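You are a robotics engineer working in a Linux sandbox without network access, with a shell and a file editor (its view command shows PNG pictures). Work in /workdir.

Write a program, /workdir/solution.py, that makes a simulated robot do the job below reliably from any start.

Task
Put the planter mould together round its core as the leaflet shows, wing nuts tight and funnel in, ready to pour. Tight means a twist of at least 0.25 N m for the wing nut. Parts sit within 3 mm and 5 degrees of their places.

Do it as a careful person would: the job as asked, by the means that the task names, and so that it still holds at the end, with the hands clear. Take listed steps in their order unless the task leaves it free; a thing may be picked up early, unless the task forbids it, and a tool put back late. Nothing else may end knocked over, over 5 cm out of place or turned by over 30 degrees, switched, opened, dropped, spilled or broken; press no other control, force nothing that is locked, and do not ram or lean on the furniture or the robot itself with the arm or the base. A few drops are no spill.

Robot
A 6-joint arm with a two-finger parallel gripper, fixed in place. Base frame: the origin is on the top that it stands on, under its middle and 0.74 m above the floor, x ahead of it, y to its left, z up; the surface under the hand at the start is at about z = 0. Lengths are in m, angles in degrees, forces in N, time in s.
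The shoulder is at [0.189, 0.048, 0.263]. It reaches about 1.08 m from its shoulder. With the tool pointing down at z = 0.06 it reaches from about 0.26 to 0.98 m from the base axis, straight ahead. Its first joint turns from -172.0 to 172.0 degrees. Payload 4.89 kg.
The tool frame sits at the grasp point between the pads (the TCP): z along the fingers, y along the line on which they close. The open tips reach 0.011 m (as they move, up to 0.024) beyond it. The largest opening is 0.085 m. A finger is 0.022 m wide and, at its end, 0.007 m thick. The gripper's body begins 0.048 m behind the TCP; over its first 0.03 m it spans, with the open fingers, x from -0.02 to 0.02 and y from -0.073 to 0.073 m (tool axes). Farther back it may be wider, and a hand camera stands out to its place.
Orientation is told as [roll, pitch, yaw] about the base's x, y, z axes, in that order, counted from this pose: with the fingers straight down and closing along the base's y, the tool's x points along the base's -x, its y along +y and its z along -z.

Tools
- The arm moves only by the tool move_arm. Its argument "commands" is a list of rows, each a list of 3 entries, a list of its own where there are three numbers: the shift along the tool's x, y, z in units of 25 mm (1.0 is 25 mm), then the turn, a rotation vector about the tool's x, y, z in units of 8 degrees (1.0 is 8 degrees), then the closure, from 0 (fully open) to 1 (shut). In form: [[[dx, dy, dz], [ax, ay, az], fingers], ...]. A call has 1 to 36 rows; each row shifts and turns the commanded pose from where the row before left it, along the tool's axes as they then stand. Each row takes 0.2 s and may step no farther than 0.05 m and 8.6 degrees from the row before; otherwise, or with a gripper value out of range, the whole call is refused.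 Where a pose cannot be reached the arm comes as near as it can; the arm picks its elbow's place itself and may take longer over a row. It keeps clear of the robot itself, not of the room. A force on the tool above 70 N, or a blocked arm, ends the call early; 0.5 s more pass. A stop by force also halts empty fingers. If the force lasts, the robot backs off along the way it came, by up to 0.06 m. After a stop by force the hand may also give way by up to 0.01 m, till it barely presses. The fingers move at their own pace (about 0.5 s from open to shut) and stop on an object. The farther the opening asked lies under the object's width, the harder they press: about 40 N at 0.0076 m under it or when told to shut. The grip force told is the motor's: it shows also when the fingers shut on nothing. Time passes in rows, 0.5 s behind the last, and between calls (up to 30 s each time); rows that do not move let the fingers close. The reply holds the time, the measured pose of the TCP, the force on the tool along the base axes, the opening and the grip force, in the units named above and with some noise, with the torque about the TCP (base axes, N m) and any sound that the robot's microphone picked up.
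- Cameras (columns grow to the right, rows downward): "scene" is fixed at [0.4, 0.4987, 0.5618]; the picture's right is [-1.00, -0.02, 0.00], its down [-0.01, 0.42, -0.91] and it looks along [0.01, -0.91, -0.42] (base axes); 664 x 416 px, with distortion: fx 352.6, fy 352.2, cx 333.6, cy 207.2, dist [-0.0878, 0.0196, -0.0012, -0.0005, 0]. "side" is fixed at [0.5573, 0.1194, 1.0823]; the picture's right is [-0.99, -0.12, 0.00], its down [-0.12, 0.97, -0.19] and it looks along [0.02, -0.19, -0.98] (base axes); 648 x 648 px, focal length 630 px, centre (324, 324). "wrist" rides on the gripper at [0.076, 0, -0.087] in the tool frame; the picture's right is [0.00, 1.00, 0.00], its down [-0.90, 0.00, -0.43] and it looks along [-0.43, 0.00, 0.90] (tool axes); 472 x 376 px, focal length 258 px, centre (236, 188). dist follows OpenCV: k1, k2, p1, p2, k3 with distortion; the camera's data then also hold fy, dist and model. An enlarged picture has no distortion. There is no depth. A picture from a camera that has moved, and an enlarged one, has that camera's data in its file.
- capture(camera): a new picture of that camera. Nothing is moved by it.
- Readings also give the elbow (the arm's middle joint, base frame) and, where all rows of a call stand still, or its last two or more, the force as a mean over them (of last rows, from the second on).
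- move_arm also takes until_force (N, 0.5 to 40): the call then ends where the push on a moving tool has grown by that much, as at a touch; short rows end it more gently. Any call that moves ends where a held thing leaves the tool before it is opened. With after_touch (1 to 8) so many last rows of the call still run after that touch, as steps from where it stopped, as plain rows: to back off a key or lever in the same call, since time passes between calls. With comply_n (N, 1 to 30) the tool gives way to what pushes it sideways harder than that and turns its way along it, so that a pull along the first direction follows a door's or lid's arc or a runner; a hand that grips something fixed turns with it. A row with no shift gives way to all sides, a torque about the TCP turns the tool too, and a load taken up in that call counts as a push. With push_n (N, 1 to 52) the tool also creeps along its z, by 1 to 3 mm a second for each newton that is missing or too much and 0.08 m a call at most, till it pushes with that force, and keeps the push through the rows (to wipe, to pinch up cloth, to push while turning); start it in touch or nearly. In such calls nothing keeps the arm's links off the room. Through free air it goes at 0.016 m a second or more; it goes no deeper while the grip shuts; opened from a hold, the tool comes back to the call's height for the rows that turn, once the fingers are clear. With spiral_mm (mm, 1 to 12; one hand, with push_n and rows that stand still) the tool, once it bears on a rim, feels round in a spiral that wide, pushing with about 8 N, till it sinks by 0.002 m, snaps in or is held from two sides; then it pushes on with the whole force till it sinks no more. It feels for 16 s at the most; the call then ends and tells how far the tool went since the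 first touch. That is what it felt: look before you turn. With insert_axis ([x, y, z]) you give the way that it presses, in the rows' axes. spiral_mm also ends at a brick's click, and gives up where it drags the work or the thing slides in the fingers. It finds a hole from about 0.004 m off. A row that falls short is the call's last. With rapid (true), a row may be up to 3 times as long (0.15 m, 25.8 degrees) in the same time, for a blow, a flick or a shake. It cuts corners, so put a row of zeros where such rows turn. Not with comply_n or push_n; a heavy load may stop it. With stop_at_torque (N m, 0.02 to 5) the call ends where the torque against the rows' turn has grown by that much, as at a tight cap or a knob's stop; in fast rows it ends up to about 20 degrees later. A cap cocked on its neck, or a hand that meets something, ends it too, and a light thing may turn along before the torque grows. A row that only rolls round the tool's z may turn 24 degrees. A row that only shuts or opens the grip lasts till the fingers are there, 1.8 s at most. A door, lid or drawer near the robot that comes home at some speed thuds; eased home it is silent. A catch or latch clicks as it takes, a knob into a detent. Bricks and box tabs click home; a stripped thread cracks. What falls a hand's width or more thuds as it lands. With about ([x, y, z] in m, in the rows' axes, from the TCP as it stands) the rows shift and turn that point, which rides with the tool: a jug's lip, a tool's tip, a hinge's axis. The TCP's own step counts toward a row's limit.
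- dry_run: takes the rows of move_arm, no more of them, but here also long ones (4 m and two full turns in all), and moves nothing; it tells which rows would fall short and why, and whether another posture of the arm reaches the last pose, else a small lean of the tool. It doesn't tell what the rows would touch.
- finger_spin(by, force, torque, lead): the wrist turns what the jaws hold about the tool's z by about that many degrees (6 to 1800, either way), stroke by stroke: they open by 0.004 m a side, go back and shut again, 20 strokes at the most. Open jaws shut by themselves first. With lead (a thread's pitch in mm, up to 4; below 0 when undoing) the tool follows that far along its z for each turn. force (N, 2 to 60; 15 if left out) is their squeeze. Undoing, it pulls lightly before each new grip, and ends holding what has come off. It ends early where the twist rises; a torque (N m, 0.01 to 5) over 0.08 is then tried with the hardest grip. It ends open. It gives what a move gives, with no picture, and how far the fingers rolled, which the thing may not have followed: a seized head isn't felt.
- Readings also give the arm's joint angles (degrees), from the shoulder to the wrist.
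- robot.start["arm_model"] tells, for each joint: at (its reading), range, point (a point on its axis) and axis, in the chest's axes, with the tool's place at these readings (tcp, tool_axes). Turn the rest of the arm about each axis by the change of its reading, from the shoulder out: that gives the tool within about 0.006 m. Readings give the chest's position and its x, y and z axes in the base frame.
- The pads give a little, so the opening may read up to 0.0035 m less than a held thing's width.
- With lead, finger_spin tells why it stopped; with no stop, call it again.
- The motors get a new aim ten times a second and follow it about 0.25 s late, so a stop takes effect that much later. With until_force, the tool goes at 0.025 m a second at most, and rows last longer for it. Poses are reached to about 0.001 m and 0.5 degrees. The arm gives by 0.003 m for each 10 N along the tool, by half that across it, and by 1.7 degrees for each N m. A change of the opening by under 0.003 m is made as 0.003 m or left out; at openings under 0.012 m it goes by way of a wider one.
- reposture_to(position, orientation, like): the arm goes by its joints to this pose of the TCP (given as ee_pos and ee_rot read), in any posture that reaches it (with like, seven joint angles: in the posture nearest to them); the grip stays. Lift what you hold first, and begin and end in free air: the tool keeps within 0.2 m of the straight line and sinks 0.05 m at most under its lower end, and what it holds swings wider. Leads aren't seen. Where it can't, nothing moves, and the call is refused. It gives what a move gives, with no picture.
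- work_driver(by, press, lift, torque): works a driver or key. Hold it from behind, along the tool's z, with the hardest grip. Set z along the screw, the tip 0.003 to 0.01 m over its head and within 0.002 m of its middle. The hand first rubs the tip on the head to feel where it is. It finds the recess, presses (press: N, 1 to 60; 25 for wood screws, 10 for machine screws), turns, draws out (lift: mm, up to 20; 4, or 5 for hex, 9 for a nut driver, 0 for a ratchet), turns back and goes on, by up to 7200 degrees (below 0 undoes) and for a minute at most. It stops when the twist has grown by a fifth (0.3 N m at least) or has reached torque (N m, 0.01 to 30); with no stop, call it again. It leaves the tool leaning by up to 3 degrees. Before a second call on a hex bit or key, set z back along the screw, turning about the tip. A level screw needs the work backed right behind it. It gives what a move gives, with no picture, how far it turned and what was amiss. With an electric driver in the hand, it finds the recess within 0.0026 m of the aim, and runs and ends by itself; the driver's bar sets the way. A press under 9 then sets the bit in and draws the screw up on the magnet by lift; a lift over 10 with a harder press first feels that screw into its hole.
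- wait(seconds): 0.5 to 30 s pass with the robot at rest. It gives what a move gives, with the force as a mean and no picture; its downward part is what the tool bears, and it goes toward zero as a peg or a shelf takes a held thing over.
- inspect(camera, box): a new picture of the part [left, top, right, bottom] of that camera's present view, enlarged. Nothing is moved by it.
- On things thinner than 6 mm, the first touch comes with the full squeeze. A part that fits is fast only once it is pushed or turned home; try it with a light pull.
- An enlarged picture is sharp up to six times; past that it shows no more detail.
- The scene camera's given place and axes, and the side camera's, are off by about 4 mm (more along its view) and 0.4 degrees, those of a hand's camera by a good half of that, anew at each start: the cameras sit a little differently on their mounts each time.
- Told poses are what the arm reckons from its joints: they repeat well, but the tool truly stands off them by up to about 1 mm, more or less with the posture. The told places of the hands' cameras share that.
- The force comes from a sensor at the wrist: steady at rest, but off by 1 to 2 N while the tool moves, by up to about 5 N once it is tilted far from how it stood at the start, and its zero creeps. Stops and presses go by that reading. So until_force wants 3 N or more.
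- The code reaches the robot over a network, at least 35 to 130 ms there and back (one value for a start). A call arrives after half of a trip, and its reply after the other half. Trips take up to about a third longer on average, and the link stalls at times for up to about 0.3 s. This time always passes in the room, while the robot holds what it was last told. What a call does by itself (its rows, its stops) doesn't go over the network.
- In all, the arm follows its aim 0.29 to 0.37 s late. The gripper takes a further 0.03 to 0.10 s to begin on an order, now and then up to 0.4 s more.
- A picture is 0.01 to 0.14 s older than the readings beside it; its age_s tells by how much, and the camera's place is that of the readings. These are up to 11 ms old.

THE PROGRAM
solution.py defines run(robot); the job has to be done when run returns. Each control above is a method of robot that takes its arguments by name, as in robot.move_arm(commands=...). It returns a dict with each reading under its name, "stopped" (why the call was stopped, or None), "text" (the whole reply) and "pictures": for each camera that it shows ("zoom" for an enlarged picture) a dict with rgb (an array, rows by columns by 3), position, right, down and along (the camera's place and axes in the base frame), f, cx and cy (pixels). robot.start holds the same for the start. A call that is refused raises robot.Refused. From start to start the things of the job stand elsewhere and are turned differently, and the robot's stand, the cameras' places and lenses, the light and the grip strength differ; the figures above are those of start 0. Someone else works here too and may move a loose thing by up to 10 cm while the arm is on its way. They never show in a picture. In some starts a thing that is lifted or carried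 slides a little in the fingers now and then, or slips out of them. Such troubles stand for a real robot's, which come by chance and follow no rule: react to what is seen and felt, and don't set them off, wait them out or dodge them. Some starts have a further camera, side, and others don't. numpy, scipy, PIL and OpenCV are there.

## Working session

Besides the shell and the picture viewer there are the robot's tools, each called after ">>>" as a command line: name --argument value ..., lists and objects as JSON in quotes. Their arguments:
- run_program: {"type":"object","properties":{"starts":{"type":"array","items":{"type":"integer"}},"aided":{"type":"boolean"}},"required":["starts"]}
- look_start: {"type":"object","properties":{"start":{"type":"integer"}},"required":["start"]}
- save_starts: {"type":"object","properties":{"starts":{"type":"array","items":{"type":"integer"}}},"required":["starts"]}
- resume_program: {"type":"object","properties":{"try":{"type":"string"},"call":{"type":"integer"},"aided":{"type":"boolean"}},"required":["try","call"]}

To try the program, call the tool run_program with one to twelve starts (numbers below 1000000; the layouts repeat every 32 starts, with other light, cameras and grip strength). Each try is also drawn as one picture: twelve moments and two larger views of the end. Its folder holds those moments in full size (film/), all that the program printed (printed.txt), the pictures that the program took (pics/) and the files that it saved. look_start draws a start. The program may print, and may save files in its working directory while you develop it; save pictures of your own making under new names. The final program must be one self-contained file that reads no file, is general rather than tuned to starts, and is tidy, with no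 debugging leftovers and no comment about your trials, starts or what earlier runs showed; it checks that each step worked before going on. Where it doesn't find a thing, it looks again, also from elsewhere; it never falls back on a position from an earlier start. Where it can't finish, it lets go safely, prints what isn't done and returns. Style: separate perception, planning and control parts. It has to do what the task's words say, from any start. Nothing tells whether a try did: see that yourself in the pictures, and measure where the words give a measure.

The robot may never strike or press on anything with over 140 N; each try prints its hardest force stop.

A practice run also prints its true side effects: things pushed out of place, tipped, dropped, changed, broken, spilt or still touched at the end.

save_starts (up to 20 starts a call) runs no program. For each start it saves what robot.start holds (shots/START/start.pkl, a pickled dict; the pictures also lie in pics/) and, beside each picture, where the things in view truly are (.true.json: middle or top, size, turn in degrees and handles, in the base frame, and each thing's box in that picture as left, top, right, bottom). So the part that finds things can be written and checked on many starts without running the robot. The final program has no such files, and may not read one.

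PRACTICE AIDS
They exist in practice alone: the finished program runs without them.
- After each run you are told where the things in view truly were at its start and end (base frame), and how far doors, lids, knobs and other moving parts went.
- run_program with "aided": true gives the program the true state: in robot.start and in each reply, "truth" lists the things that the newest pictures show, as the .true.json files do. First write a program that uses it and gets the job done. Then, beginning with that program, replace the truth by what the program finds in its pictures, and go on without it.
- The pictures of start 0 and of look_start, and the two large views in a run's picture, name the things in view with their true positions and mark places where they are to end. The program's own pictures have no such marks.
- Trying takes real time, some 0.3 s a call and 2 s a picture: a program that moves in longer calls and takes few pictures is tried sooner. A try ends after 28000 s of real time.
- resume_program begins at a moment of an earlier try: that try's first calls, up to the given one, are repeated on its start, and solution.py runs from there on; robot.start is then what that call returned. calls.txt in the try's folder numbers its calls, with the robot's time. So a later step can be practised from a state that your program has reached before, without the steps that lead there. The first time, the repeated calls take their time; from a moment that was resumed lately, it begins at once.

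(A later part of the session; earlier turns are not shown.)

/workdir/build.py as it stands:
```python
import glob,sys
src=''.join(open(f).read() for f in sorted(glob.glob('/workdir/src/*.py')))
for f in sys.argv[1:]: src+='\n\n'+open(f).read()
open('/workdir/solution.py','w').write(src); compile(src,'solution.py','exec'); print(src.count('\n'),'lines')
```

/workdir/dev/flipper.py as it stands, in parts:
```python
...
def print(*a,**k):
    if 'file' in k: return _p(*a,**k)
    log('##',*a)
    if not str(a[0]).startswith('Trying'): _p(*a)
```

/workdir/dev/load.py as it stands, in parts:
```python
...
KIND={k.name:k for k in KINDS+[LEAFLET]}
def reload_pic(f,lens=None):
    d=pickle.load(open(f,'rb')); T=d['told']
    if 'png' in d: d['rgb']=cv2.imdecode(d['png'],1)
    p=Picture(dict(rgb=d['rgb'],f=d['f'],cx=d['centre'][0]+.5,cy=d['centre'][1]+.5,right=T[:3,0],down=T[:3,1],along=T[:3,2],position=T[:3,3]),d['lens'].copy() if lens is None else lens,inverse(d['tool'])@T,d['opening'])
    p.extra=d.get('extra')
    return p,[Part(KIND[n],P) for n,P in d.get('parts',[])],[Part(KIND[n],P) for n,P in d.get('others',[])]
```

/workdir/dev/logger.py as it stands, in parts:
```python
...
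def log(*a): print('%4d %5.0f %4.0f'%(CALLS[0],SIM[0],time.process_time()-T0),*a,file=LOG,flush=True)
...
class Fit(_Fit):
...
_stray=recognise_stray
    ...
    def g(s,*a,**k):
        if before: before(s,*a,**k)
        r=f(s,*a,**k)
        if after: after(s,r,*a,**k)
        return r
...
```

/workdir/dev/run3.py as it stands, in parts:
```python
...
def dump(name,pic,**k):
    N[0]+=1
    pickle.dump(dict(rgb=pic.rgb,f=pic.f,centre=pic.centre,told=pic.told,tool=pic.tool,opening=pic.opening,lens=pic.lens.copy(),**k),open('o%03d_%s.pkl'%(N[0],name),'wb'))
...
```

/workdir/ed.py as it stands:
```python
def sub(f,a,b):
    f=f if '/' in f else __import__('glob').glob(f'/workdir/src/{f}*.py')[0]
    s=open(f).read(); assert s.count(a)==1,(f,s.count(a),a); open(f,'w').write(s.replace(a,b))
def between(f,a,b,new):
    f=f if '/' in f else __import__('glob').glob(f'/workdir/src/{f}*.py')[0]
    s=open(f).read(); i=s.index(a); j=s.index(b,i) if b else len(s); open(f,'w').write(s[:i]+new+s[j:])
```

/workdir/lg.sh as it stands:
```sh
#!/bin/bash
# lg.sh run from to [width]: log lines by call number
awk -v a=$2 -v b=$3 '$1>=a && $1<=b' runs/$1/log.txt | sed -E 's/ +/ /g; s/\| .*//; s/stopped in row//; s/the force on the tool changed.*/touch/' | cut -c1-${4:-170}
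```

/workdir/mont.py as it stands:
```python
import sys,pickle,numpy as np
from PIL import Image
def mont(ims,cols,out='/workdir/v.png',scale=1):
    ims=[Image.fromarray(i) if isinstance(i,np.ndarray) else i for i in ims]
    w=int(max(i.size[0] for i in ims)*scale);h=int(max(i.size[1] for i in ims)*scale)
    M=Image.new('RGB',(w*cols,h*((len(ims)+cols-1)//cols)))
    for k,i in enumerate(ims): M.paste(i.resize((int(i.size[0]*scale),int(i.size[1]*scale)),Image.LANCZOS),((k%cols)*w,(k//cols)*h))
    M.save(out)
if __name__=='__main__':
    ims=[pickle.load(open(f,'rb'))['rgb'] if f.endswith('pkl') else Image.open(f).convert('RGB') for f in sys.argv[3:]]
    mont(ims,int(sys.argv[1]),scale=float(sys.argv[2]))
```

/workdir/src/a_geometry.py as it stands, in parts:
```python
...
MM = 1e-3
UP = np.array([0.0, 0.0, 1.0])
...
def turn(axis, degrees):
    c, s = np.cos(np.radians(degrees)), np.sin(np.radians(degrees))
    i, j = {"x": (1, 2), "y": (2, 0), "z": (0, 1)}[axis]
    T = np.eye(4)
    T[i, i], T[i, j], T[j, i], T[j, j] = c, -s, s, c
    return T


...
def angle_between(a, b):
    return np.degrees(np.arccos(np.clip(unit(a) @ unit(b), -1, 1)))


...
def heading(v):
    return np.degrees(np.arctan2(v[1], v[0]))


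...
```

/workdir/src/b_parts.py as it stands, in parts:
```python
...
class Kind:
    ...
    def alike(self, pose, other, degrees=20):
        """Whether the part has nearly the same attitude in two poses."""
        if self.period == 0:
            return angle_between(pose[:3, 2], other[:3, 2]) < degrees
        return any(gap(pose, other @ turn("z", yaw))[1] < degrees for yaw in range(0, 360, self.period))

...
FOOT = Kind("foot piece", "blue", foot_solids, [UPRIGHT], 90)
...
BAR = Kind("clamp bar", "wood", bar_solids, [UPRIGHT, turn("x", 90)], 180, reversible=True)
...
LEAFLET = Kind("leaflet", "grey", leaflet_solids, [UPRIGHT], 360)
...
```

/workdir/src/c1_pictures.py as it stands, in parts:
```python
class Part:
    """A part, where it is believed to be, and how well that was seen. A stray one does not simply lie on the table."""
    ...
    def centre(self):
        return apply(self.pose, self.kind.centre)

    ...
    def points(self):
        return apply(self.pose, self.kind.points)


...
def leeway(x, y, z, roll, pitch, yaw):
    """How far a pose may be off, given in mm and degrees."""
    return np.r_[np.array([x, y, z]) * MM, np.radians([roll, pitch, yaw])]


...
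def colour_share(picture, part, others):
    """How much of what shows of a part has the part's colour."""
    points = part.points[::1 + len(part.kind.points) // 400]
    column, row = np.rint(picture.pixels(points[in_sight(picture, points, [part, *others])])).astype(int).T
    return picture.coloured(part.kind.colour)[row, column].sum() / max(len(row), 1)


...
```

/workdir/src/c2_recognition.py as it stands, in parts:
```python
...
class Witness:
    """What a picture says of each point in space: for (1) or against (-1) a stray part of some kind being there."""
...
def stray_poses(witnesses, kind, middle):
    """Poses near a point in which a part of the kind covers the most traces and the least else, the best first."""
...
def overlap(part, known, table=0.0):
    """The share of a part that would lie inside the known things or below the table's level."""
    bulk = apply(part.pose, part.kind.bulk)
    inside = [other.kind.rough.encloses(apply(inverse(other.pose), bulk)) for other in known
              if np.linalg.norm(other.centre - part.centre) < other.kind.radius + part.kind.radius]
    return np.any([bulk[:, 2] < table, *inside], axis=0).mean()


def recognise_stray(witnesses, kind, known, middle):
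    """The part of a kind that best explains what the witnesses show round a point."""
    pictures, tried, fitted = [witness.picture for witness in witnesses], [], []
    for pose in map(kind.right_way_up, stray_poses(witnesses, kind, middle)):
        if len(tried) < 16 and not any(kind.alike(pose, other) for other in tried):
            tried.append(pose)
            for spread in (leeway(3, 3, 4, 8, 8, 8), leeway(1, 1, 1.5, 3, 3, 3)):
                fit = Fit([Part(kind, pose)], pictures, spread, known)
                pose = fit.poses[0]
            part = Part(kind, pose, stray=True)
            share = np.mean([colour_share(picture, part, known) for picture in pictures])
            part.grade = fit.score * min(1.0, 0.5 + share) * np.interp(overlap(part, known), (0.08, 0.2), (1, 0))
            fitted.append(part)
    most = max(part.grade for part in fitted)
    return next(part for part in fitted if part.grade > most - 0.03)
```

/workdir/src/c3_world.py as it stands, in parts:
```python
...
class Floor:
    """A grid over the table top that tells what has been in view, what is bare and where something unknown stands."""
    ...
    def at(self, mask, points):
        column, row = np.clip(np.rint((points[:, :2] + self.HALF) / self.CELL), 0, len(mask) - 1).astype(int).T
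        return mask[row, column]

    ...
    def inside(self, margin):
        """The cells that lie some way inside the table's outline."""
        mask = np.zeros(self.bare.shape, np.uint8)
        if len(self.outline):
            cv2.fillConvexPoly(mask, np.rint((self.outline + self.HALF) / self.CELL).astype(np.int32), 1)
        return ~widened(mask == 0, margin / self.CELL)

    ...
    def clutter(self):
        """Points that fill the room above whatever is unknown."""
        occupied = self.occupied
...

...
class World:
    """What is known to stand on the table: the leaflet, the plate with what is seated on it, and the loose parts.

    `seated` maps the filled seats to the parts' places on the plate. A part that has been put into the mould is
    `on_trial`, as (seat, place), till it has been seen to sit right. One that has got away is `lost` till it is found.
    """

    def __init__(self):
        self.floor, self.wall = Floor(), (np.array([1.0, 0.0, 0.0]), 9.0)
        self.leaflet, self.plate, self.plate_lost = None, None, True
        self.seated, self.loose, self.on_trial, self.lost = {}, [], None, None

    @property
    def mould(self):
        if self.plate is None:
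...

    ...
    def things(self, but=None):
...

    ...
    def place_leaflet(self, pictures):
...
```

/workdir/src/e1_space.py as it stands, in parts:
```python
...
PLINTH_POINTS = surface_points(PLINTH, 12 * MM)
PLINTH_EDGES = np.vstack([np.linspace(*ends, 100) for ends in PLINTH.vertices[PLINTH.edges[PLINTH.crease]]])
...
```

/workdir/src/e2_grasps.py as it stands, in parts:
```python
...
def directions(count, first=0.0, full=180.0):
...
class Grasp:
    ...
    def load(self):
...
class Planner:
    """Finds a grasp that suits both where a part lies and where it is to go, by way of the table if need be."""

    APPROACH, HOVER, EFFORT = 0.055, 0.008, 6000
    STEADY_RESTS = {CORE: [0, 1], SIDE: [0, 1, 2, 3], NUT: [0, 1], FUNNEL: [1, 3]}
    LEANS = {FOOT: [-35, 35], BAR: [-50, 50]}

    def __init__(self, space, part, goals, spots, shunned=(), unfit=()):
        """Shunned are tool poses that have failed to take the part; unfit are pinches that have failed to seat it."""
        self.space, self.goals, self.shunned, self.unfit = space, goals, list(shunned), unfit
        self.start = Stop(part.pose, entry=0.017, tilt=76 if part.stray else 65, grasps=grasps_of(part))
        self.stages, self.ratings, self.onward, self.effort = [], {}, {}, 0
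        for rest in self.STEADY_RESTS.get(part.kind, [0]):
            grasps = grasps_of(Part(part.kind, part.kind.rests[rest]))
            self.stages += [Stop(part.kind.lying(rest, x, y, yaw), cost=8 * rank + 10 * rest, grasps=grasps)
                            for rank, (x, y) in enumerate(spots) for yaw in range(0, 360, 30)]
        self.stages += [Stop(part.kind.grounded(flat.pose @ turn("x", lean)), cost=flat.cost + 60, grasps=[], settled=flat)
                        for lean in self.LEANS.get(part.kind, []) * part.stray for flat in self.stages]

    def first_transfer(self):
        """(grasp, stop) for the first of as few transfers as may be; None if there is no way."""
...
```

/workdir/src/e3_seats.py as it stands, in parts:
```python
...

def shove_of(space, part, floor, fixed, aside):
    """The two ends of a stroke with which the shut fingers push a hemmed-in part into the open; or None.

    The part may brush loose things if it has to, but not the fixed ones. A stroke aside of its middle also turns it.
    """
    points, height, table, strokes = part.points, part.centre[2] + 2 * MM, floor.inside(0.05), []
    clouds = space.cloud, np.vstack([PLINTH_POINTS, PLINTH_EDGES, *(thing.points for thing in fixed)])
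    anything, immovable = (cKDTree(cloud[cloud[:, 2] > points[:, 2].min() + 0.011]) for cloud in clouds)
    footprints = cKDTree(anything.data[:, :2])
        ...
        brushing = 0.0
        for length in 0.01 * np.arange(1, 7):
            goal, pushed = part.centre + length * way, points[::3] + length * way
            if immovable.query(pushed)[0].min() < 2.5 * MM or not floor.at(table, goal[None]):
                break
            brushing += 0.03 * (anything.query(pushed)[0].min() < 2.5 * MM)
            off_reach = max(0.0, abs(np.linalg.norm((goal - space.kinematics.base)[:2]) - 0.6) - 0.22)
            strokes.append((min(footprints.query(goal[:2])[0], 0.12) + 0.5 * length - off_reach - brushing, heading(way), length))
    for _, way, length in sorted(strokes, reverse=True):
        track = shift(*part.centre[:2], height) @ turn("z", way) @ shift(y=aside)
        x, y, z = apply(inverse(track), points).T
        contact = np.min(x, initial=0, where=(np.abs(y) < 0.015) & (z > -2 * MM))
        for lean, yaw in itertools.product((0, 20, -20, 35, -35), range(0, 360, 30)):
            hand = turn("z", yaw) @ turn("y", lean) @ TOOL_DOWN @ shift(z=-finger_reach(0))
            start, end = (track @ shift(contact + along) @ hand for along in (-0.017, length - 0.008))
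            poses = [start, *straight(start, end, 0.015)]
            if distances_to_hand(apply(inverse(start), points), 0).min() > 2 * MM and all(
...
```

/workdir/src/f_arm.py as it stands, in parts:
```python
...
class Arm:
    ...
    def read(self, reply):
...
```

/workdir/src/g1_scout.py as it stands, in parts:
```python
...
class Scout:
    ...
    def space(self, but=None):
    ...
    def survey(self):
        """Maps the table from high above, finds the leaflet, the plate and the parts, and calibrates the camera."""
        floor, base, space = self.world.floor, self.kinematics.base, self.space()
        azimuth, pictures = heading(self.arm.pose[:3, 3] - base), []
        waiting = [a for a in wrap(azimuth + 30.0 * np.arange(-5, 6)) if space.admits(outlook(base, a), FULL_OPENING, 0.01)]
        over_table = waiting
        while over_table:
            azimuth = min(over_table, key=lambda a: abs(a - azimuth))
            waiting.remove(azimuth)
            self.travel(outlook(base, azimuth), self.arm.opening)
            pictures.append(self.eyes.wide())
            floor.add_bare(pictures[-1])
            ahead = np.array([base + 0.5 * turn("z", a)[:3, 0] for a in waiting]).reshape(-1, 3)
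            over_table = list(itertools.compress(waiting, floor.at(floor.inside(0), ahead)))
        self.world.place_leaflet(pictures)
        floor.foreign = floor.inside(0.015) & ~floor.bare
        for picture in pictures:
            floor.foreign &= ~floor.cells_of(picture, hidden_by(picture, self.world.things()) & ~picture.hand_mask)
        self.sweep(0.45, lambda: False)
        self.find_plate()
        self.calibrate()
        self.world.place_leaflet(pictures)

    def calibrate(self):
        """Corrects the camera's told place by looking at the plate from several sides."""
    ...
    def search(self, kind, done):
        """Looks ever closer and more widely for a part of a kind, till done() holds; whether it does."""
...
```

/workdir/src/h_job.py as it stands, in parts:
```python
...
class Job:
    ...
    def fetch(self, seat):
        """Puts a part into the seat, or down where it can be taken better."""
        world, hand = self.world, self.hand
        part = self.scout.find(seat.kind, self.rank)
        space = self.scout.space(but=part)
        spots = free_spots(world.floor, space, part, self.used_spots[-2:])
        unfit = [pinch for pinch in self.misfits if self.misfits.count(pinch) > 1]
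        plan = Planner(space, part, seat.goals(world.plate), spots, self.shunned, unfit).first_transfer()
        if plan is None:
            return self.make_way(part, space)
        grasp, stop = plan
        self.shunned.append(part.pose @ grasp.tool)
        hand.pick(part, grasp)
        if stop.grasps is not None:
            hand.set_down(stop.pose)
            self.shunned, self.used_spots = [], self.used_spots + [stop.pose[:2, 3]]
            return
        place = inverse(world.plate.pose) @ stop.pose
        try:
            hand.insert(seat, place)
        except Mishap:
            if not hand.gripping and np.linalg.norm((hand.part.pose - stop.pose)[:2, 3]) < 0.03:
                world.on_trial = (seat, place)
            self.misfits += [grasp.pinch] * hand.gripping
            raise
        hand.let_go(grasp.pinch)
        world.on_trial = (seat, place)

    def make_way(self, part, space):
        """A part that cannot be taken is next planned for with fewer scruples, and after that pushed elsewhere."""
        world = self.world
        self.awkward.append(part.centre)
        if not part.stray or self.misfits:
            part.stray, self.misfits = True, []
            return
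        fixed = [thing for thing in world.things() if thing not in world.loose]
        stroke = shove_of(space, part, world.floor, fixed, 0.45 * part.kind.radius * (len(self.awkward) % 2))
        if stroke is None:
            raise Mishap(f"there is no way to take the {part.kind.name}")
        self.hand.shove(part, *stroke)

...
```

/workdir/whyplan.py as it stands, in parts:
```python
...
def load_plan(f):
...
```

```bash
cd /workdir && python3 - <<'E'
from ed import *
sub('e2','''    LEANS = {FOOT: [-35, 35], BAR: [-50, 50]}
''','''    LEANS = {FOOT: [turn(axis, angle) for axis in "xy" for angle in (-35, 35)], BAR: [turn("x", -50), turn("x", 50)]}
''')
sub('e2','flat.pose @ turn("x", lean))','flat.pose @ lean)')
E
python3 build.py dev/logger.py; python3 mont.py 3 0.9 runs/030_start48/o033_stray.jpg runs/030_start48/o043_stray.jpg runs/030_start48/o045_stray.jpg runs/030_start42/o048_stray.jpg runs/030_start42/o049_stray.jpg runs/030_start42/o051_stray.jpg; bash lg.sh 030_start48 83 104 200 | grep -v "see \|fit " | head -20;  bash lg.sh 030_start42 108 126 200 | grep -v "fit " | head -30
```

```text
2529 lines
 83 149 41 plan NONE 0
 83 149 42 SHOVE foot@186,580,16 y-34 r0 [-5. 18. 0.]
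 84 152 42 mv 1 z201.3 off [-0.4 0.5 0.7 0.3 -0.1 -0.2] F [ 0.6 -0.2 -0.2] Tz 0.01 w0.0 q6 -87 
 86 158 42 mv 11 {'until_force': 6} z41.3 off [ 0.4 -0.2 -0.5 0.4 -0.1 -0. ] F [ 0.3 0. -0.2] Tz 0.01 w0.0 q6 -43 
 87 159 42 mv 5 {'until_force': 8} z42.6 off [ 0.5 0.7 0. 0.1 -0.4 0. ] F [ 0.4 -0.4 -0.5] Tz 0.00 w0.0 q6 -41 
 88 161 42 == ADVANCE foot piece rss 418
 91 163 43 rec - 0.15 foot@179,595,17 y61 r0 like 0.94
 91 163 43 observed o037 eye [188. 512. 338.] foreign 472 
 91 163 43 stray_at foot piece [184. 591. 19.] 
 99 177 51 STRAY o038 4 0.96 foot@185,590,16 y-121 r0 tilt 161 middle [183. 591. 41.]
 101 186 52 plan NONE 0
 101 186 56 ## Trying again: there is no way to take the foot piece.
 101 186 56 == ADVANCE foot piece rss 418
 103 196 57 plan NONE 0
 103 196 58 SHOVE foot@185,590,16 y-121 r0 [-5. 18. 0.]
 104 198 58 mv 1 z200.5 off [ 0.5 -0.3 -0.1 0.2 0.1 -0.3] F [ 1. -0.7 -0.7] Tz 0.01 w0.0 q6 62 
 108 183 42 DROPPED foot piece [((338, -220, 33), 17)] plate [ 356. -339. 66.]
 108 183 42 ## Trying again: the foot piece slipped out of the fingers.
 108 183 42 == ADVANCE foot piece rss 348
 109 185 42 mv 1 z163.2 off [-0.3 0.1 -0.2 -0. -0.3 -0. ] F [-2.2 -2.4 -0.1] Tz 0.23 w64.4 q6 -31 
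 110 192 42 see [ 326. -268. 16.] 0.33 True tilt 0
 112 192 43 rec o043 0.61 foot@343,-222,17 y38 r0 like 0.92
 113 192 44 rec - 0.20 wing@328,-1,8 y-109 r3 like 0.72
 113 192 44 observed o044 eye [ 257. -227. 339.] foreign 461 
 114 198 44 see [ 343. -222. 17.] 0.28 True tilt 0
 116 198 45 rec o046 0.49 foot@341,-222,17 y35 r0 like 0.90
 116 198 45 rec - 0.00 none at [ 404. -206.] 
 117 198 45 rec - 0.00 coll@123,-135,48 y81 r1 like 0.00
 117 198 45 observed o047 eye [ 315. -284. 292.] foreign 360 
 117 198 45 stray_at foot piece [ 341. -222. 17.] second look
 118 201 46 mv 1 z195.0 off [-0.1 -1. 0.4 -0.2 0.1 0.2] F [-0.1 -0.3 0.5] Tz 0.01 w64.4 q6 -126 
 118 201 46 see [ 341. -222. 17.] 0.2726102609828666 True tilt 0
 120 206 46 see [ 341. -222. 17.] 0.2726102609828666 True tilt 0
 122 210 46 see [ 338. -224. 43.] 0.2726102609828666 True tilt 0
 124 214 46 see [ 340. -222. 41.] 0.2726102609828666 True tilt 0
 125 214 54 STRAY o048 4 0.93 foot@344,-226,8 y36 r0 tilt 163 middle [ 341. -223. 41.]
 125 214 54 plan NONE 0
 125 214 54 ## Trying again: there is no way to take the foot piece.
 125 214 54 == ADVANCE foot piece rss 393
 126 227 54 see [ 344. -226. 8.] 0.28 True tilt 20
```

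View /workdir/v.png

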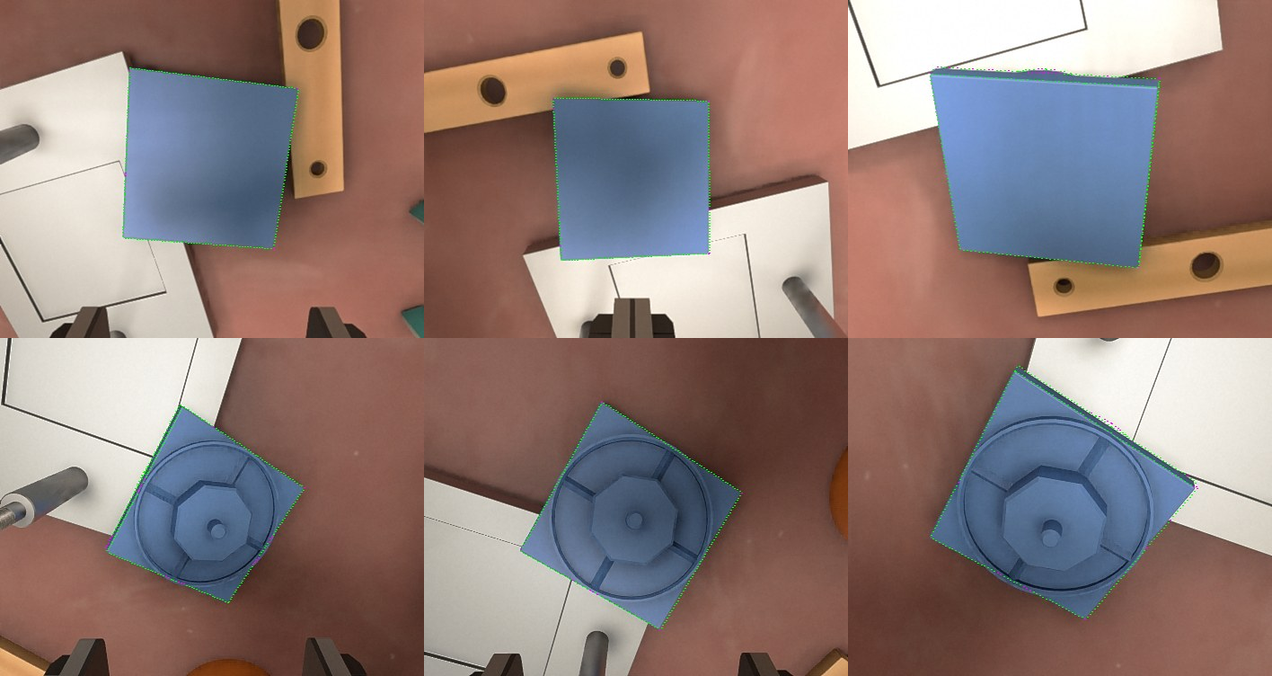

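```bash
cd /workdir && cat t_stray.py; sed -n '/^class Fit/,$p' src/c1_pictures.py; ls runs/*/o*_stray.pkl | wc -l
```

```text
exec(open('dev/load.py').read())
import re
for d in sys.argv[1:]:
    for l in open(f'runs/{d}/log.txt'):
        m=re.search(r'STRAY o(\d+) (\d) (.*) middle',l)
        if not m: continue
        P=[reload_pic(f'runs/{d}/o{int(m[1])+k:03d}_stray.pkl') for k in range(int(m[2]))]
        kind=KIND[P[0][0].extra['kind']]; known=P[0][2]; t0=time.time()
        W=[Witness(p[0],kind,known) for p in P]; p=recognise_stray(W,kind,known,P[0][0].extra['middle'])
        print(d,m[1],'was',m[3],'ov %.2f'%overlap(P[0][1][0],known),'| now %.2f'%p.grade,(p.centre*1e3).round(),'tilt %.0f'%angle_between(p.pose[:3,2],UP),'ov %.2f'%overlap(p,known),'%.0fs'%(time.time()-t0),flush=True)
class Fit:
    """The rigid motion that lays some parts' edges best on the pictures' edges.

    spread: the leeway of that motion in the frame `about`; others: parts that may hide these;
    lens_spread: the leeway of the camera's corrections, where these are to be found too.
    """

    def __init__(self, parts, pictures, spread, others=(), about=None, lens_spread=np.zeros(7)):
        self.parts, self.pictures, self.others = parts, pictures, others
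        self.about = shift(*parts[0].centre) if about is None else about
        spread = np.r_[spread, lens_spread]
        self.scale = np.diag(spread)[:, spread > 0]
        self.x = np.zeros(self.scale.shape[1])
        for stage, reach in ((self._search, 1.0), (self._search, 0.25), (self._refine, 4.0), (self._refine, 2.5)):
            views = self._views()
            self.count = sum(len(view[1]) for view in views)
            if self.count < 20:
                self.score = 0.0
                break
            stage(views, reach)
        self.motion, self.lens_change = self._motion(self.x), (self.scale @ self.x)[6:]
        self.poses = [self.motion @ part.pose for part in parts]

    def _motion(self, x):
        return self.about @ twist(self.scale @ x) @ inverse(self.about)

    def _views(self):
        """For each picture: the edge points' pixels, their normals, and how the pixels move with the unknowns."""
        motion, views = self._motion(self.x), []
        parts = [Part(part.kind, motion @ part.pose) for part in self.parts]
        for picture in self.pictures:
            points, normals = visible_edges(picture, parts, self.others)
            if len(points):
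                points = apply(inverse(motion), points)
                at = [picture.pixels(apply(self._motion(x), points), (self.scale @ x)[6:])
                      for x in [self.x, *(self.x + 0.01 * np.eye(len(self.x)))]]
                views.append((picture, at[0], normals, 100 * np.stack([u - at[0] for u in at[1:]], axis=2)))
        return views

    def _search(self, views, reach):
        """Random search, ever closer round the best steps so far."""
        thin = 1 + self.count // 250
        views = [(picture, *(a[::thin].astype(np.float32) for a in arrays)) for picture, *arrays in views]
        slopes = np.vstack([np.einsum("ij,ijk->ik", normals, slope) for _, _, normals, slope in views])
        effect, axes = np.linalg.eigh(slopes.T @ slopes / len(slopes))
        effect = np.sqrt(np.maximum(effect, 1e-9))
        random, best = np.random.default_rng(0), np.zeros((1, len(self.x)))
        for blur in np.geomspace(max(1.5 * reach * effect.max(), 2.0), 0.7, 6):
            noise = random.standard_normal((1200, len(self.x))) * np.minimum(1.2 * reach, blur / effect) @ axes.T
            steps = np.vstack([best, best[np.arange(1200) % len(best)] + noise]).astype(np.float32)
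            tolerance, cost = np.float32(1.5 + 0.4 * blur), 0.0
            for picture, pixels, normals, slope in views:
                moved_to = pixels + (steps @ slope.reshape(-1, len(self.x)).T).reshape(len(steps), -1, 2)
                cost = cost + np.minimum(picture.distance_to_edge(moved_to, normals) / tolerance, 1).sum(axis=1)
            cost = cost / len(slopes) + 0.004 * np.sum((self.x + steps) ** 2, axis=1)
            best = steps[np.argsort(cost)[:24]]
        self.x = self.x + best[0]

    def _refine(self, views, reach):
        """Robust least squares on the edges near by."""
        slopes = np.vstack([np.einsum("ij,ijk->ik", normals, slope) for _, _, normals, slope in views])
        found = [picture.edges_across(pixels, normals, reach) for picture, pixels, normals, _ in views]
        offsets, strengths = (np.vstack(column) for column in zip(*found))
        step = np.zeros(len(self.x))
        for blur in np.geomspace(0.6 * reach, 0.35 * reach, 6):
            weights = strengths * np.exp(-0.5 * ((offsets - (slopes @ step)[:, None]) / blur) ** 2)
            weights *= 0.1 / blur ** 2 / (weights.sum(axis=1, keepdims=True) + 0.1)
            information = slopes.T @ (slopes * weights.sum(axis=1, keepdims=True)) + np.eye(len(step))
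            step = np.linalg.solve(information, slopes.T @ (weights * offsets).sum(axis=1) - self.x)
        self.x = self.x + step
        self.score = np.mean(np.concatenate([picture.distance_to_edge(pixels + slope @ step, normals) < 1.6
                                             for picture, pixels, normals, slope in views]))


def locate(parts, picture, spread, others, about=None):
    """Moves the parts to where a picture shows them, near their believed places; whether it does show them."""
    fit = Fit(parts, [picture], spread, others, about)
    if fit.score < 0.85:
        wider = Fit(parts, [picture], 4 * spread, others, about)
        fit = wider if wider.score > fit.score + 0.06 else fit
    if fit.score < (0.35 if parts[0].kind is NUT else 0.55):
        return False
    if parts[0].kind in (FOOT, SIDE) and colour_share(picture, Part(parts[0].kind, fit.poses[0]), others) < 0.3:
        return False
    for part, pose in zip(parts, fit.poses):
        part.pose = pose
    return True
418
```

```bash
cd /workdir && cat > t_cand.py <<'E'
exec(open('dev/load.py').read())
import re
jobs=[]
for lg in sorted(glob.glob('runs/*/log.txt')):
    for l in open(lg):
        m=re.search(r'STRAY o(\d+) (\d) (.*) middle',l)
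        if m and not ('030_' in lg and 'tilt 15' in l and 'tilt 15 ' not in l and int(m[1])>45): jobs.append((lg[:-8],m))
out=[]
for d,m in jobs[int(sys.argv[1])::2]:
        P=[reload_pic(f'{d}/o{int(m[1])+k:03d}_stray.pkl') for k in range(int(m[2]))]
        kind=KIND[P[0][0].extra['kind']]; known=P[0][2]
        W=[Witness(p[0],kind,known) for p in P]; pictures=[w.picture for w in W]; tried=[]; C=[]
        for pose in map(kind.right_way_up, stray_poses(W, kind, P[0][0].extra['middle'])):
          if len(tried) < 16 and not any(kind.alike(pose, other) for other in tried):
            tried.append(pose)
            for spread in (leeway(3, 3, 4, 8, 8, 8), leeway(1, 1, 1.5, 3, 3, 3)):
                fit = Fit([Part(kind, pose)], pictures, spread, known); pose = fit.poses[0]
            part = Part(kind, pose, stray=True)
            share = np.mean([colour_share(picture, part, known) for picture in pictures])
            C.append((fit.score * min(1.0, 0.5 + share) * np.interp(overlap(part, known), (0.08, 0.2), (1, 0)),fit.count,part.points[:,2].min(),pose))
        out.append((d,int(m[1]),int(m[2]),kind.name,C)); pickle.dump(out,open(f'cand{sys.argv[1]}.pkl','wb'))
E
(timeout 570 python3 t_cand.py 0 & timeout 570 python3 t_cand.py 1; wait) 2>&1 | tail -3
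cat > t.py <<'E'
exec(open('dev/load.py').read())
A=pickle.load(open('cand0.pkl','rb'))+pickle.load(open('cand1.pkl','rb')); print(len(A))
for d,n,k,name,C in sorted(A,key=lambda a:a[:2]):
    kind=KIND[name]; most=max(c[0] for c in C); old=next(c for c in C if c[0]>most-0.03)
    M=[c[0]*c[1]**0.15 for c in C]; new=next(c for c,m in zip(C,M) if m>0.965*max(M))
    f=lambda c:'%.2f n%d low%.0f tilt%.0f'%(c[0],c[1],c[2]*1e3,angle_between(c[3][:3,2],UP))
    if most>0.5 and (not kind.alike(old[3],new[3],12) or new[2]<-0.004): print(d[5:],n,name,f(old),'->',f(new))
E
python3 t.py
```

```text
71Traceback (most recent call last):
  File "/workdir/t.py", line 5, in <module>
    M=[c[0]*c[1]**0.15 for c in C]; new=next(c for c,m in zip(C,M) if m>0.965*max(M))
                                        ~~~~^^^^^^^^^^^^^^^^^^^^^^^^^^^^^^^^^^^^^^^^^
StopIteration
```

```bash
cd /workdir && sed -i 's/if m>0.965/if m>=0.965/' t.py && python3 t.py; python3 - <<'E'
import pickle
A=pickle.load(open('cand0.pkl','rb'))+pickle.load(open('cand1.pkl','rb'))
from collections import Counter
print(Counter((a[0][5:8],a[3]) for a in A))
E
```

```text
71
Counter({('030', 'foot piece'): 23, ('025', 'core'): 13, ('025', 'side piece'): 8, ('023', 'side piece'): 6, ('023', 'core'): 5, ('025', 'clamp bar'): 5, ('025', 'wing nut'): 3, ('023', 'foot piece'): 2, ('025', 'foot piece'): 1, ('025', 'collar'): 1, ('026', 'foot piece'): 1, ('023', 'funnel'): 1, ('025', 'funnel'): 1, ('028', 'foot piece'): 1})
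```

```bash
cd /workdir && cat > t2.py <<'E'
exec(open('dev/load.py').read())
A=pickle.load(open('cand0.pkl','rb'))+pickle.load(open('cand1.pkl','rb'))
for d,n,k,name,C in sorted(A,key=lambda a:a[:2]):
    if name=='foot piece': print(d[5:],n,' | '.join('%.2f n%d low%.0f t%.0f'%(c[0],c[1],c[2]*1e3,angle_between(c[3][:3,2],UP)) for c in sorted(C,key=lambda c:-c[0])[:3]),len(C))
E
python3 t2.py
```

```text
023_start36 34 0.86 n3657 low16 t3 | 0.86 n3657 low16 t3 | 0.86 n3655 low16 t3 16
023_start54 34 0.92 n1137 low-1 t155 | 0.92 n1137 low-1 t155 | 0.92 n1137 low-1 t155 7
025_start38 28 0.91 n3720 low17 t3 | 0.91 n3730 low17 t3 | 0.91 n3721 low17 t3 16
026_start1029 37 0.90 n3638 low-1 t0 | 0.89 n3635 low-1 t0 | 0.89 n3626 low-1 t0 15
028_start1072 40 0.92 n1173 low-1 t137 | 0.77 n1172 low-1 t137 | 0.54 n1173 low-1 t137 12
030_start32 37 0.90 n1187 low-1 t155 | 0.90 n1187 low-1 t155 | 0.89 n1189 low-1 t155 8
030_start32 42 0.94 n1142 low-1 t155 | 0.94 n1142 low-1 t155 | 0.93 n1142 low-1 t155 9
030_start35 30 0.91 n1182 low-0 t155 | 0.91 n1177 low-0 t155 | 0.91 n1182 low-0 t155 9
030_start35 35 0.92 n1147 low-1 t155 | 0.92 n1147 low-1 t155 | 0.92 n1148 low-1 t155 10
030_start35 41 0.95 n1180 low-1 t155 | 0.95 n1180 low-1 t155 | 0.95 n1183 low-1 t155 6
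030_start40 28 0.91 n1177 low-1 t155 | 0.91 n1180 low-1 t155 | 0.91 n1179 low-1 t155 9
030_start40 33 0.90 n1146 low-1 t155 | 0.88 n1152 low-1 t155 | 0.88 n1152 low-1 t155 8
030_start40 38 0.95 n1141 low-1 t155 | 0.95 n1141 low-1 t155 | 0.95 n1141 low-2 t155 9
030_start40 43 0.93 n1151 low-1 t155 | 0.93 n1153 low-1 t155 | 0.93 n1153 low-1 t155 8
030_start42 48 0.89 n3728 low-1 t17 | 0.89 n3728 low-1 t17 | 0.89 n3728 low-1 t17 11
030_start43 35 0.94 n1177 low16 t156 | 0.93 n1174 low16 t156 | 0.25 n3726 low19 t24 8
030_start45 28 0.87 n3656 low-1 t0 | 0.87 n3659 low-1 t0 | 0.87 n3651 low-1 t0 13
030_start45 39 0.86 n3719 low-1 t15 | 0.86 n3728 low-1 t15 | 0.86 n3737 low-1 t15 11
030_start46 35 0.94 n1189 low-1 t117 | 0.94 n1187 low-1 t117 | 0.93 n1183 low-1 t117 4
030_start46 47 0.91 n3752 low20 t0 | 0.91 n3747 low20 t0 | 0.91 n3748 low20 t0 15
030_start47 29 0.97 n1179 low-1 t156 | 0.96 n1176 low-1 t156 | 0.96 n1185 low-1 t156 8
030_start47 34 0.91 n1143 low-2 t155 | 0.91 n1141 low-2 t155 | 0.91 n1141 low-2 t155 7
030_start47 39 0.91 n1146 low-1 t155 | 0.91 n1146 low-1 t155 | 0.91 n1140 low-1 t155 8
030_start47 44 0.94 n1110 low-1 t156 | 0.94 n1114 low-1 t155 | 0.94 n1117 low-1 t155 7
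030_start48 33 0.97 n1090 low-1 t170 | 0.97 n1083 low-1 t170 | 0.96 n1085 low-1 t170 10
030_start48 38 0.96 n1100 low-1 t161 | 0.96 n1098 low-1 t161 | 0.96 n1098 low-1 t161 10
030_start48 43 0.93 n1139 low-2 t159 | 0.93 n1139 low-2 t159 | 0.93 n1144 low-2 t159 10
030_start49 31 0.97 n1048 low-1 t179 | 0.97 n1047 low-1 t179 | 0.97 n1047 low-1 t179 11
```

```bash
cd /workdir && python3 - <<'E'
from ed import *
between('e3','def shove_of','    for _, way, length in sorted','''def shove_of(space, part, floor, fixed, spots, aside):
    """The two ends of a stroke with which the shut fingers push a hemmed-in part toward an open spot; or None.

    The part may brush loose things if it has to, but not run into fixed ones. A stroke aside of its middle also turns it.
    """
    points, height, table, strokes = part.points, part.centre[2] + 2 * MM, floor.inside(0.05), []
    clouds = space.cloud, np.vstack([PLINTH_POINTS, PLINTH_EDGES, *(thing.points for thing in fixed)])
    anything, immovable = (cKDTree(cloud[cloud[:, 2] > points[:, 2].min() + 0.011]) for cloud in clouds)
    footprints = cKDTree(anything.data[:, :2])

    def runs_into(things, step):
        before, after = (np.sum(things.query(moved_to, distance_upper_bound=3 * MM)[0] < 1) for moved_to in (points, points + step))
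        return after > 2 * before

    for way in directions(24, full=360):
        brushing = 0.0
        for length in itertools.takewhile(lambda length: not runs_into(immovable, length * way), 0.01 * np.arange(1, 8)):
            goal, brushing = part.centre + length * way, brushing + 0.015 * runs_into(anything, length * way)
            astray = min((np.linalg.norm(goal[:2] - spot) for spot in spots), default=0)
            if floor.at(table, goal[None]):
                strokes.append((min(footprints.query(goal[:2])[0], 0.12) + 0.5 * length - 0.4 * astray - brushing, heading(way), length))
''')
sub('h_','world.floor, fixed, 0.45','world.floor, fixed, spots, 0.45')
sub('h_','self.make_way(part, space)','self.make_way(part, space, spots)')
sub('h_','def make_way(self, part, space)','def make_way(self, part, space, spots)')
sub('c2','''    """The part of a kind that best explains what the witnesses show round a point."""''','''    """The part of a kind that best explains what the witnesses show round a point; the more edges it explains the better."""''')
sub('c2','''            fitted.append(part)
    most = max(part.grade for part in fitted)
    return next(part for part in fitted if part.grade > most - 0.03)''','''            fitted.append((part.grade * fit.count ** 0.15, part))
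    most = max(merit for merit, _ in fitted)
    return next(part for merit, part in fitted if merit >= 0.965 * most)''')
E
python3 build.py dev/logger.py
cat > t_shove.py <<'E'
import sys; F=sys.argv[1:]; sys.argv=sys.argv[:1]
exec(open('whyplan.py').read().split("if __name__")[0])
KIND['leaflet']=LEAFLET
for f in F:
    sp,part,goals,spots=load_plan(f); part.stray=True
    n=int(f[-7:-4]); d=pickle.load(open([g for g in sorted(glob.glob(f[:-11]+'o*.pkl')) if int(g.split('/')[-1][1:4])<=n and ('wide' in g)][-1],'rb'))
    fixed=[Part(KIND[k],p) for k,p in d['parts'] if k in('plate','leaflet')]
    fl=Floor(); fl.outline=np.array([[-1,-1],[1,-1],[1,1],[-1,1]],float)
    t0=time.time(); pl=Planner(sp,part,goals,spots); r=pl.first_transfer(); t1=time.time()
    ST=[shove_of(sp,part,fl,fixed,spots,a*part.kind.radius) for a in (0,.45)] if r is None else []
    print(f[5:],part.kind.name[:4],(part.centre*1e3).round(),'plan',r and (r[0].pinch.width,r[1].grasps is None),'%.0fs'%(t1-t0),'shove',[st and (((st[1]-st[0])[:2,3]*1e3).round(),'tilt %.0f'%angle_between(st[0][:3,2],-UP)) for st in ST],'%.0fs'%(time.time()-t1),flush=True)
E
python3 t_shove.py runs/030_start{48,49,50,47}/plan*.pkl > o1.txt & python3 t_shove.py runs/028_start1072/plan*.pkl $(ls runs/030_start{40,43,35}/plan*.pkl | awk 'NR%3==1') $(ls runs/02[3-6]*/plan*.pkl | head -12) > o2.txt; wait; cat o1.txt o2.txt
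```

```text
2532 lines
030_start48/plan036.pkl foot [186. 580.  16.] plan None 0s shove [(array([-20., -76.]), 'tilt 0'), (array([10., 38.]), 'tilt 0')] 1s
030_start48/plan041.pkl foot [185. 590.  16.] plan None 0s shove [(array([-20., -76.]), 'tilt 0'), (array([20., 76.]), 'tilt 0')] 1s
030_start48/plan046.pkl foot [186. 594.  15.] plan None 0s shove [(array([ 0., 79.]), 'tilt 0'), (array([ 0., 79.]), 'tilt 0')] 1s
030_start49/plan034.pkl foot [732. 116.  15.] plan None 0s shove [(array([-76., -20.]), 'tilt 0'), (array([-76., -20.]), 'tilt 0')] 1s
030_start49/plan039.pkl foot [694. 135.  16.] plan (0.009000000000000001, False) 5s shove [] 0s
030_start49/plan044.pkl foot [643. 137.  16.] plan None 0s shove [(array([ 39., -68.]), 'tilt 0'), (array([ 40., -68.]), 'tilt 0')] 1s
030_start49/plan049.pkl foot [602. 155.  15.] plan (0.009000000000000001, False) 4s shove [] 0s
030_start50/plan039.pkl foot [  63. -467.   17.] plan None 0s shove [(array([ 40., -68.]), 'tilt 20'), (array([-79.,   0.]), 'tilt 20')] 3s
030_start50/plan044.pkl foot [  18. -448.   16.] plan (0.009000000000000001, False) 1s shove [] 0s
030_start50/plan049.pkl foot [ -43. -440.   15.] plan (0.009000000000000001, False) 2s shove [] 0s
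030_start47/plan032.pkl foot [929. -47.  16.] plan None 0s shove [(array([-76.,  20.]), 'tilt 20'), (array([-76.,  20.]), 'tilt 20')] 1s
030_start47/plan037.pkl foot [894. -28.  15.] plan None 0s shove [(array([-79.,   0.]), 'tilt 0'), (array([-79.,   0.]), 'tilt 0')] 1s
030_start47/plan042.pkl foot [842. -37.  16.] plan None 0s shove [(array([-76.,  20.]), 'tilt 0'), (array([-76.,  20.]), 'tilt 0')] 1s
030_start47/plan047.pkl foot [818. -15.  15.] plan (0.009000000000000001, False) 3s shove [] 0s
030_start47/plan052.pkl foot [764. -12.  15.] plan (0.009000000000000001, False) 2s shove [] 0s
028_start1072/plan043.pkl foot [ 64. 702.  29.] plan None 0s shove [(array([ 13., -47.]), 'tilt 0'), (array([ 76., -20.]), 'tilt 0')] 5s
030_start35/plan033.pkl foot [332.  33.  17.] plan None 0s shove [(array([-79.,   0.]), 'tilt 20'), (array([-76., -20.]), 'tilt 20')] 1s
030_start35/plan050.pkl foot [419. 140.  15.] plan None 0s shove [(array([-20.,  76.]), 'tilt 0'), (array([-20.,  76.]), 'tilt 0')] 1s
030_start35/plan065.pkl foot [391. 260.  15.] plan None 0s shove [(array([-20.,  76.]), 'tilt 0'), (array([-20.,  76.]), 'tilt 0')] 1s
030_start40/plan031.pkl foot [ 431. -265.   15.] plan None 0s shove [(array([-68., -40.]), 'tilt 0'), (array([ 0., 29.]), 'tilt 35')] 4s
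030_start40/plan046.pkl foot [ 374. -240.   16.] plan (0.009000000000000001, False) 1s shove [] 0s
030_start40/plan061.pkl foot [ 276. -307.   16.] plan (0.009000000000000001, False) 0s shove [] 0s
030_start40/plan076.pkl foot [ 259. -395.   16.] plan None 0s shove [(array([-39.,  68.]), 'tilt 0'), (array([-40.,  68.]), 'tilt 0')] 1s
030_start43/plan049.pkl foot [843. -37.  16.] plan None 0s shove [(array([-76.,  20.]), 'tilt 0'), (array([-76.,  20.]), 'tilt 0')] 1s
030_start43/plan064.pkl foot [727.  29.  15.] plan None 0s shove [(array([  0., -79.]), 'tilt 0'), (array([  0., -79.]), 'tilt 0')] 1s
023_start36/plan037.pkl foot [ 178. -518.   10.] plan None 0s shove [None, None] 25s
023_start44/plan044.pkl core [ 134. -506.   39.] plan None 0s shove [(array([68., 40.]), 'tilt 20'), (array([ 68., -40.]), 'tilt 20')] 2s
023_start51/plan159.pkl side [ 149. -283.   34.] plan None 0s shove [(array([79.,  0.]), 'tilt 35'), (array([ 10., -38.]), 'tilt 20')] 2s
023_start54/plan037.pkl foot [561. -87.  16.] plan None 0s shove [(array([-76.,  20.]), 'tilt 0'), (array([35., 35.]), 'tilt 35')] 4s
023_start60/plan096.pkl side [502. 169.  58.] plan None 0s shove [None, None] 23s
023_start60/plan109.pkl side [502. 169.  58.] plan None 1s shove [None, None] 23s
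025_start33/plan119.pkl wing [ 710. -341.    8.] plan (0.042, True) 1s shove [] 0s
025_start33/plan137.pkl wing [ 710. -340.    8.] plan (0.042, True) 1s shove [] 0s
025_start34/plan129.pkl wing [ 395. -445.    7.] plan (0.042, True) 1s shove [] 0s
025_start34/plan133.pkl wing [ 394. -446.    8.] plan (0.042, True) 1s shove [] 0s
025_start34/plan137.pkl wing [ 394. -447.    7.] plan (0.042, True) 1s shove [] 0s
025_start34/plan141.pkl wing [ 394. -447.    7.] plan (0.042, True) 1s shove [] 0s
```

```bash
cd /workdir && python3 - <<'E'
from ed import *
sub('e3','*(thing.points for thing in fixed)])','*fixed])')
sub('e3','but not run into fixed ones. A stroke aside of its middle also turns it.','''but not run into the fixed ones, given as clouds of points.
    A stroke that passes aside of its middle also turns it.''')
sub('h_','''        fixed = [thing for thing in world.things() if thing not in world.loose]
''','''        fixed = [world.bystanders] + [thing.points for thing in world.things() if thing not in world.loose]
''')
sub('c3','''        self.seated, self.loose, self.on_trial, self.lost = {}, [], None, None
''','''        self.seated, self.loose, self.on_trial, self.lost = {}, [], None, None
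        self.bystanders = np.zeros((0, 3))
''')
sub('c3','''One that has got away is `lost` till it is found.
''','''One that has got away is `lost` till it is found.
    `bystanders` are the points of what stood on the table at the outset and does not belong to the mould.
''')
sub('g1','''        self.calibrate()
        self.world.place_leaflet(pictures)
''','''        self.calibrate()
        self.world.place_leaflet(pictures)
        self.world.bystanders = floor.clutter()
''')
E
sed -i "s/fixed=\[Part(KIND\[k\],p) for/fixed=[Part(KIND[k],p).points for/" t_shove.py; python3 build.py dev/logger.py dev/flipper.py
```

```text
2565 lines
```

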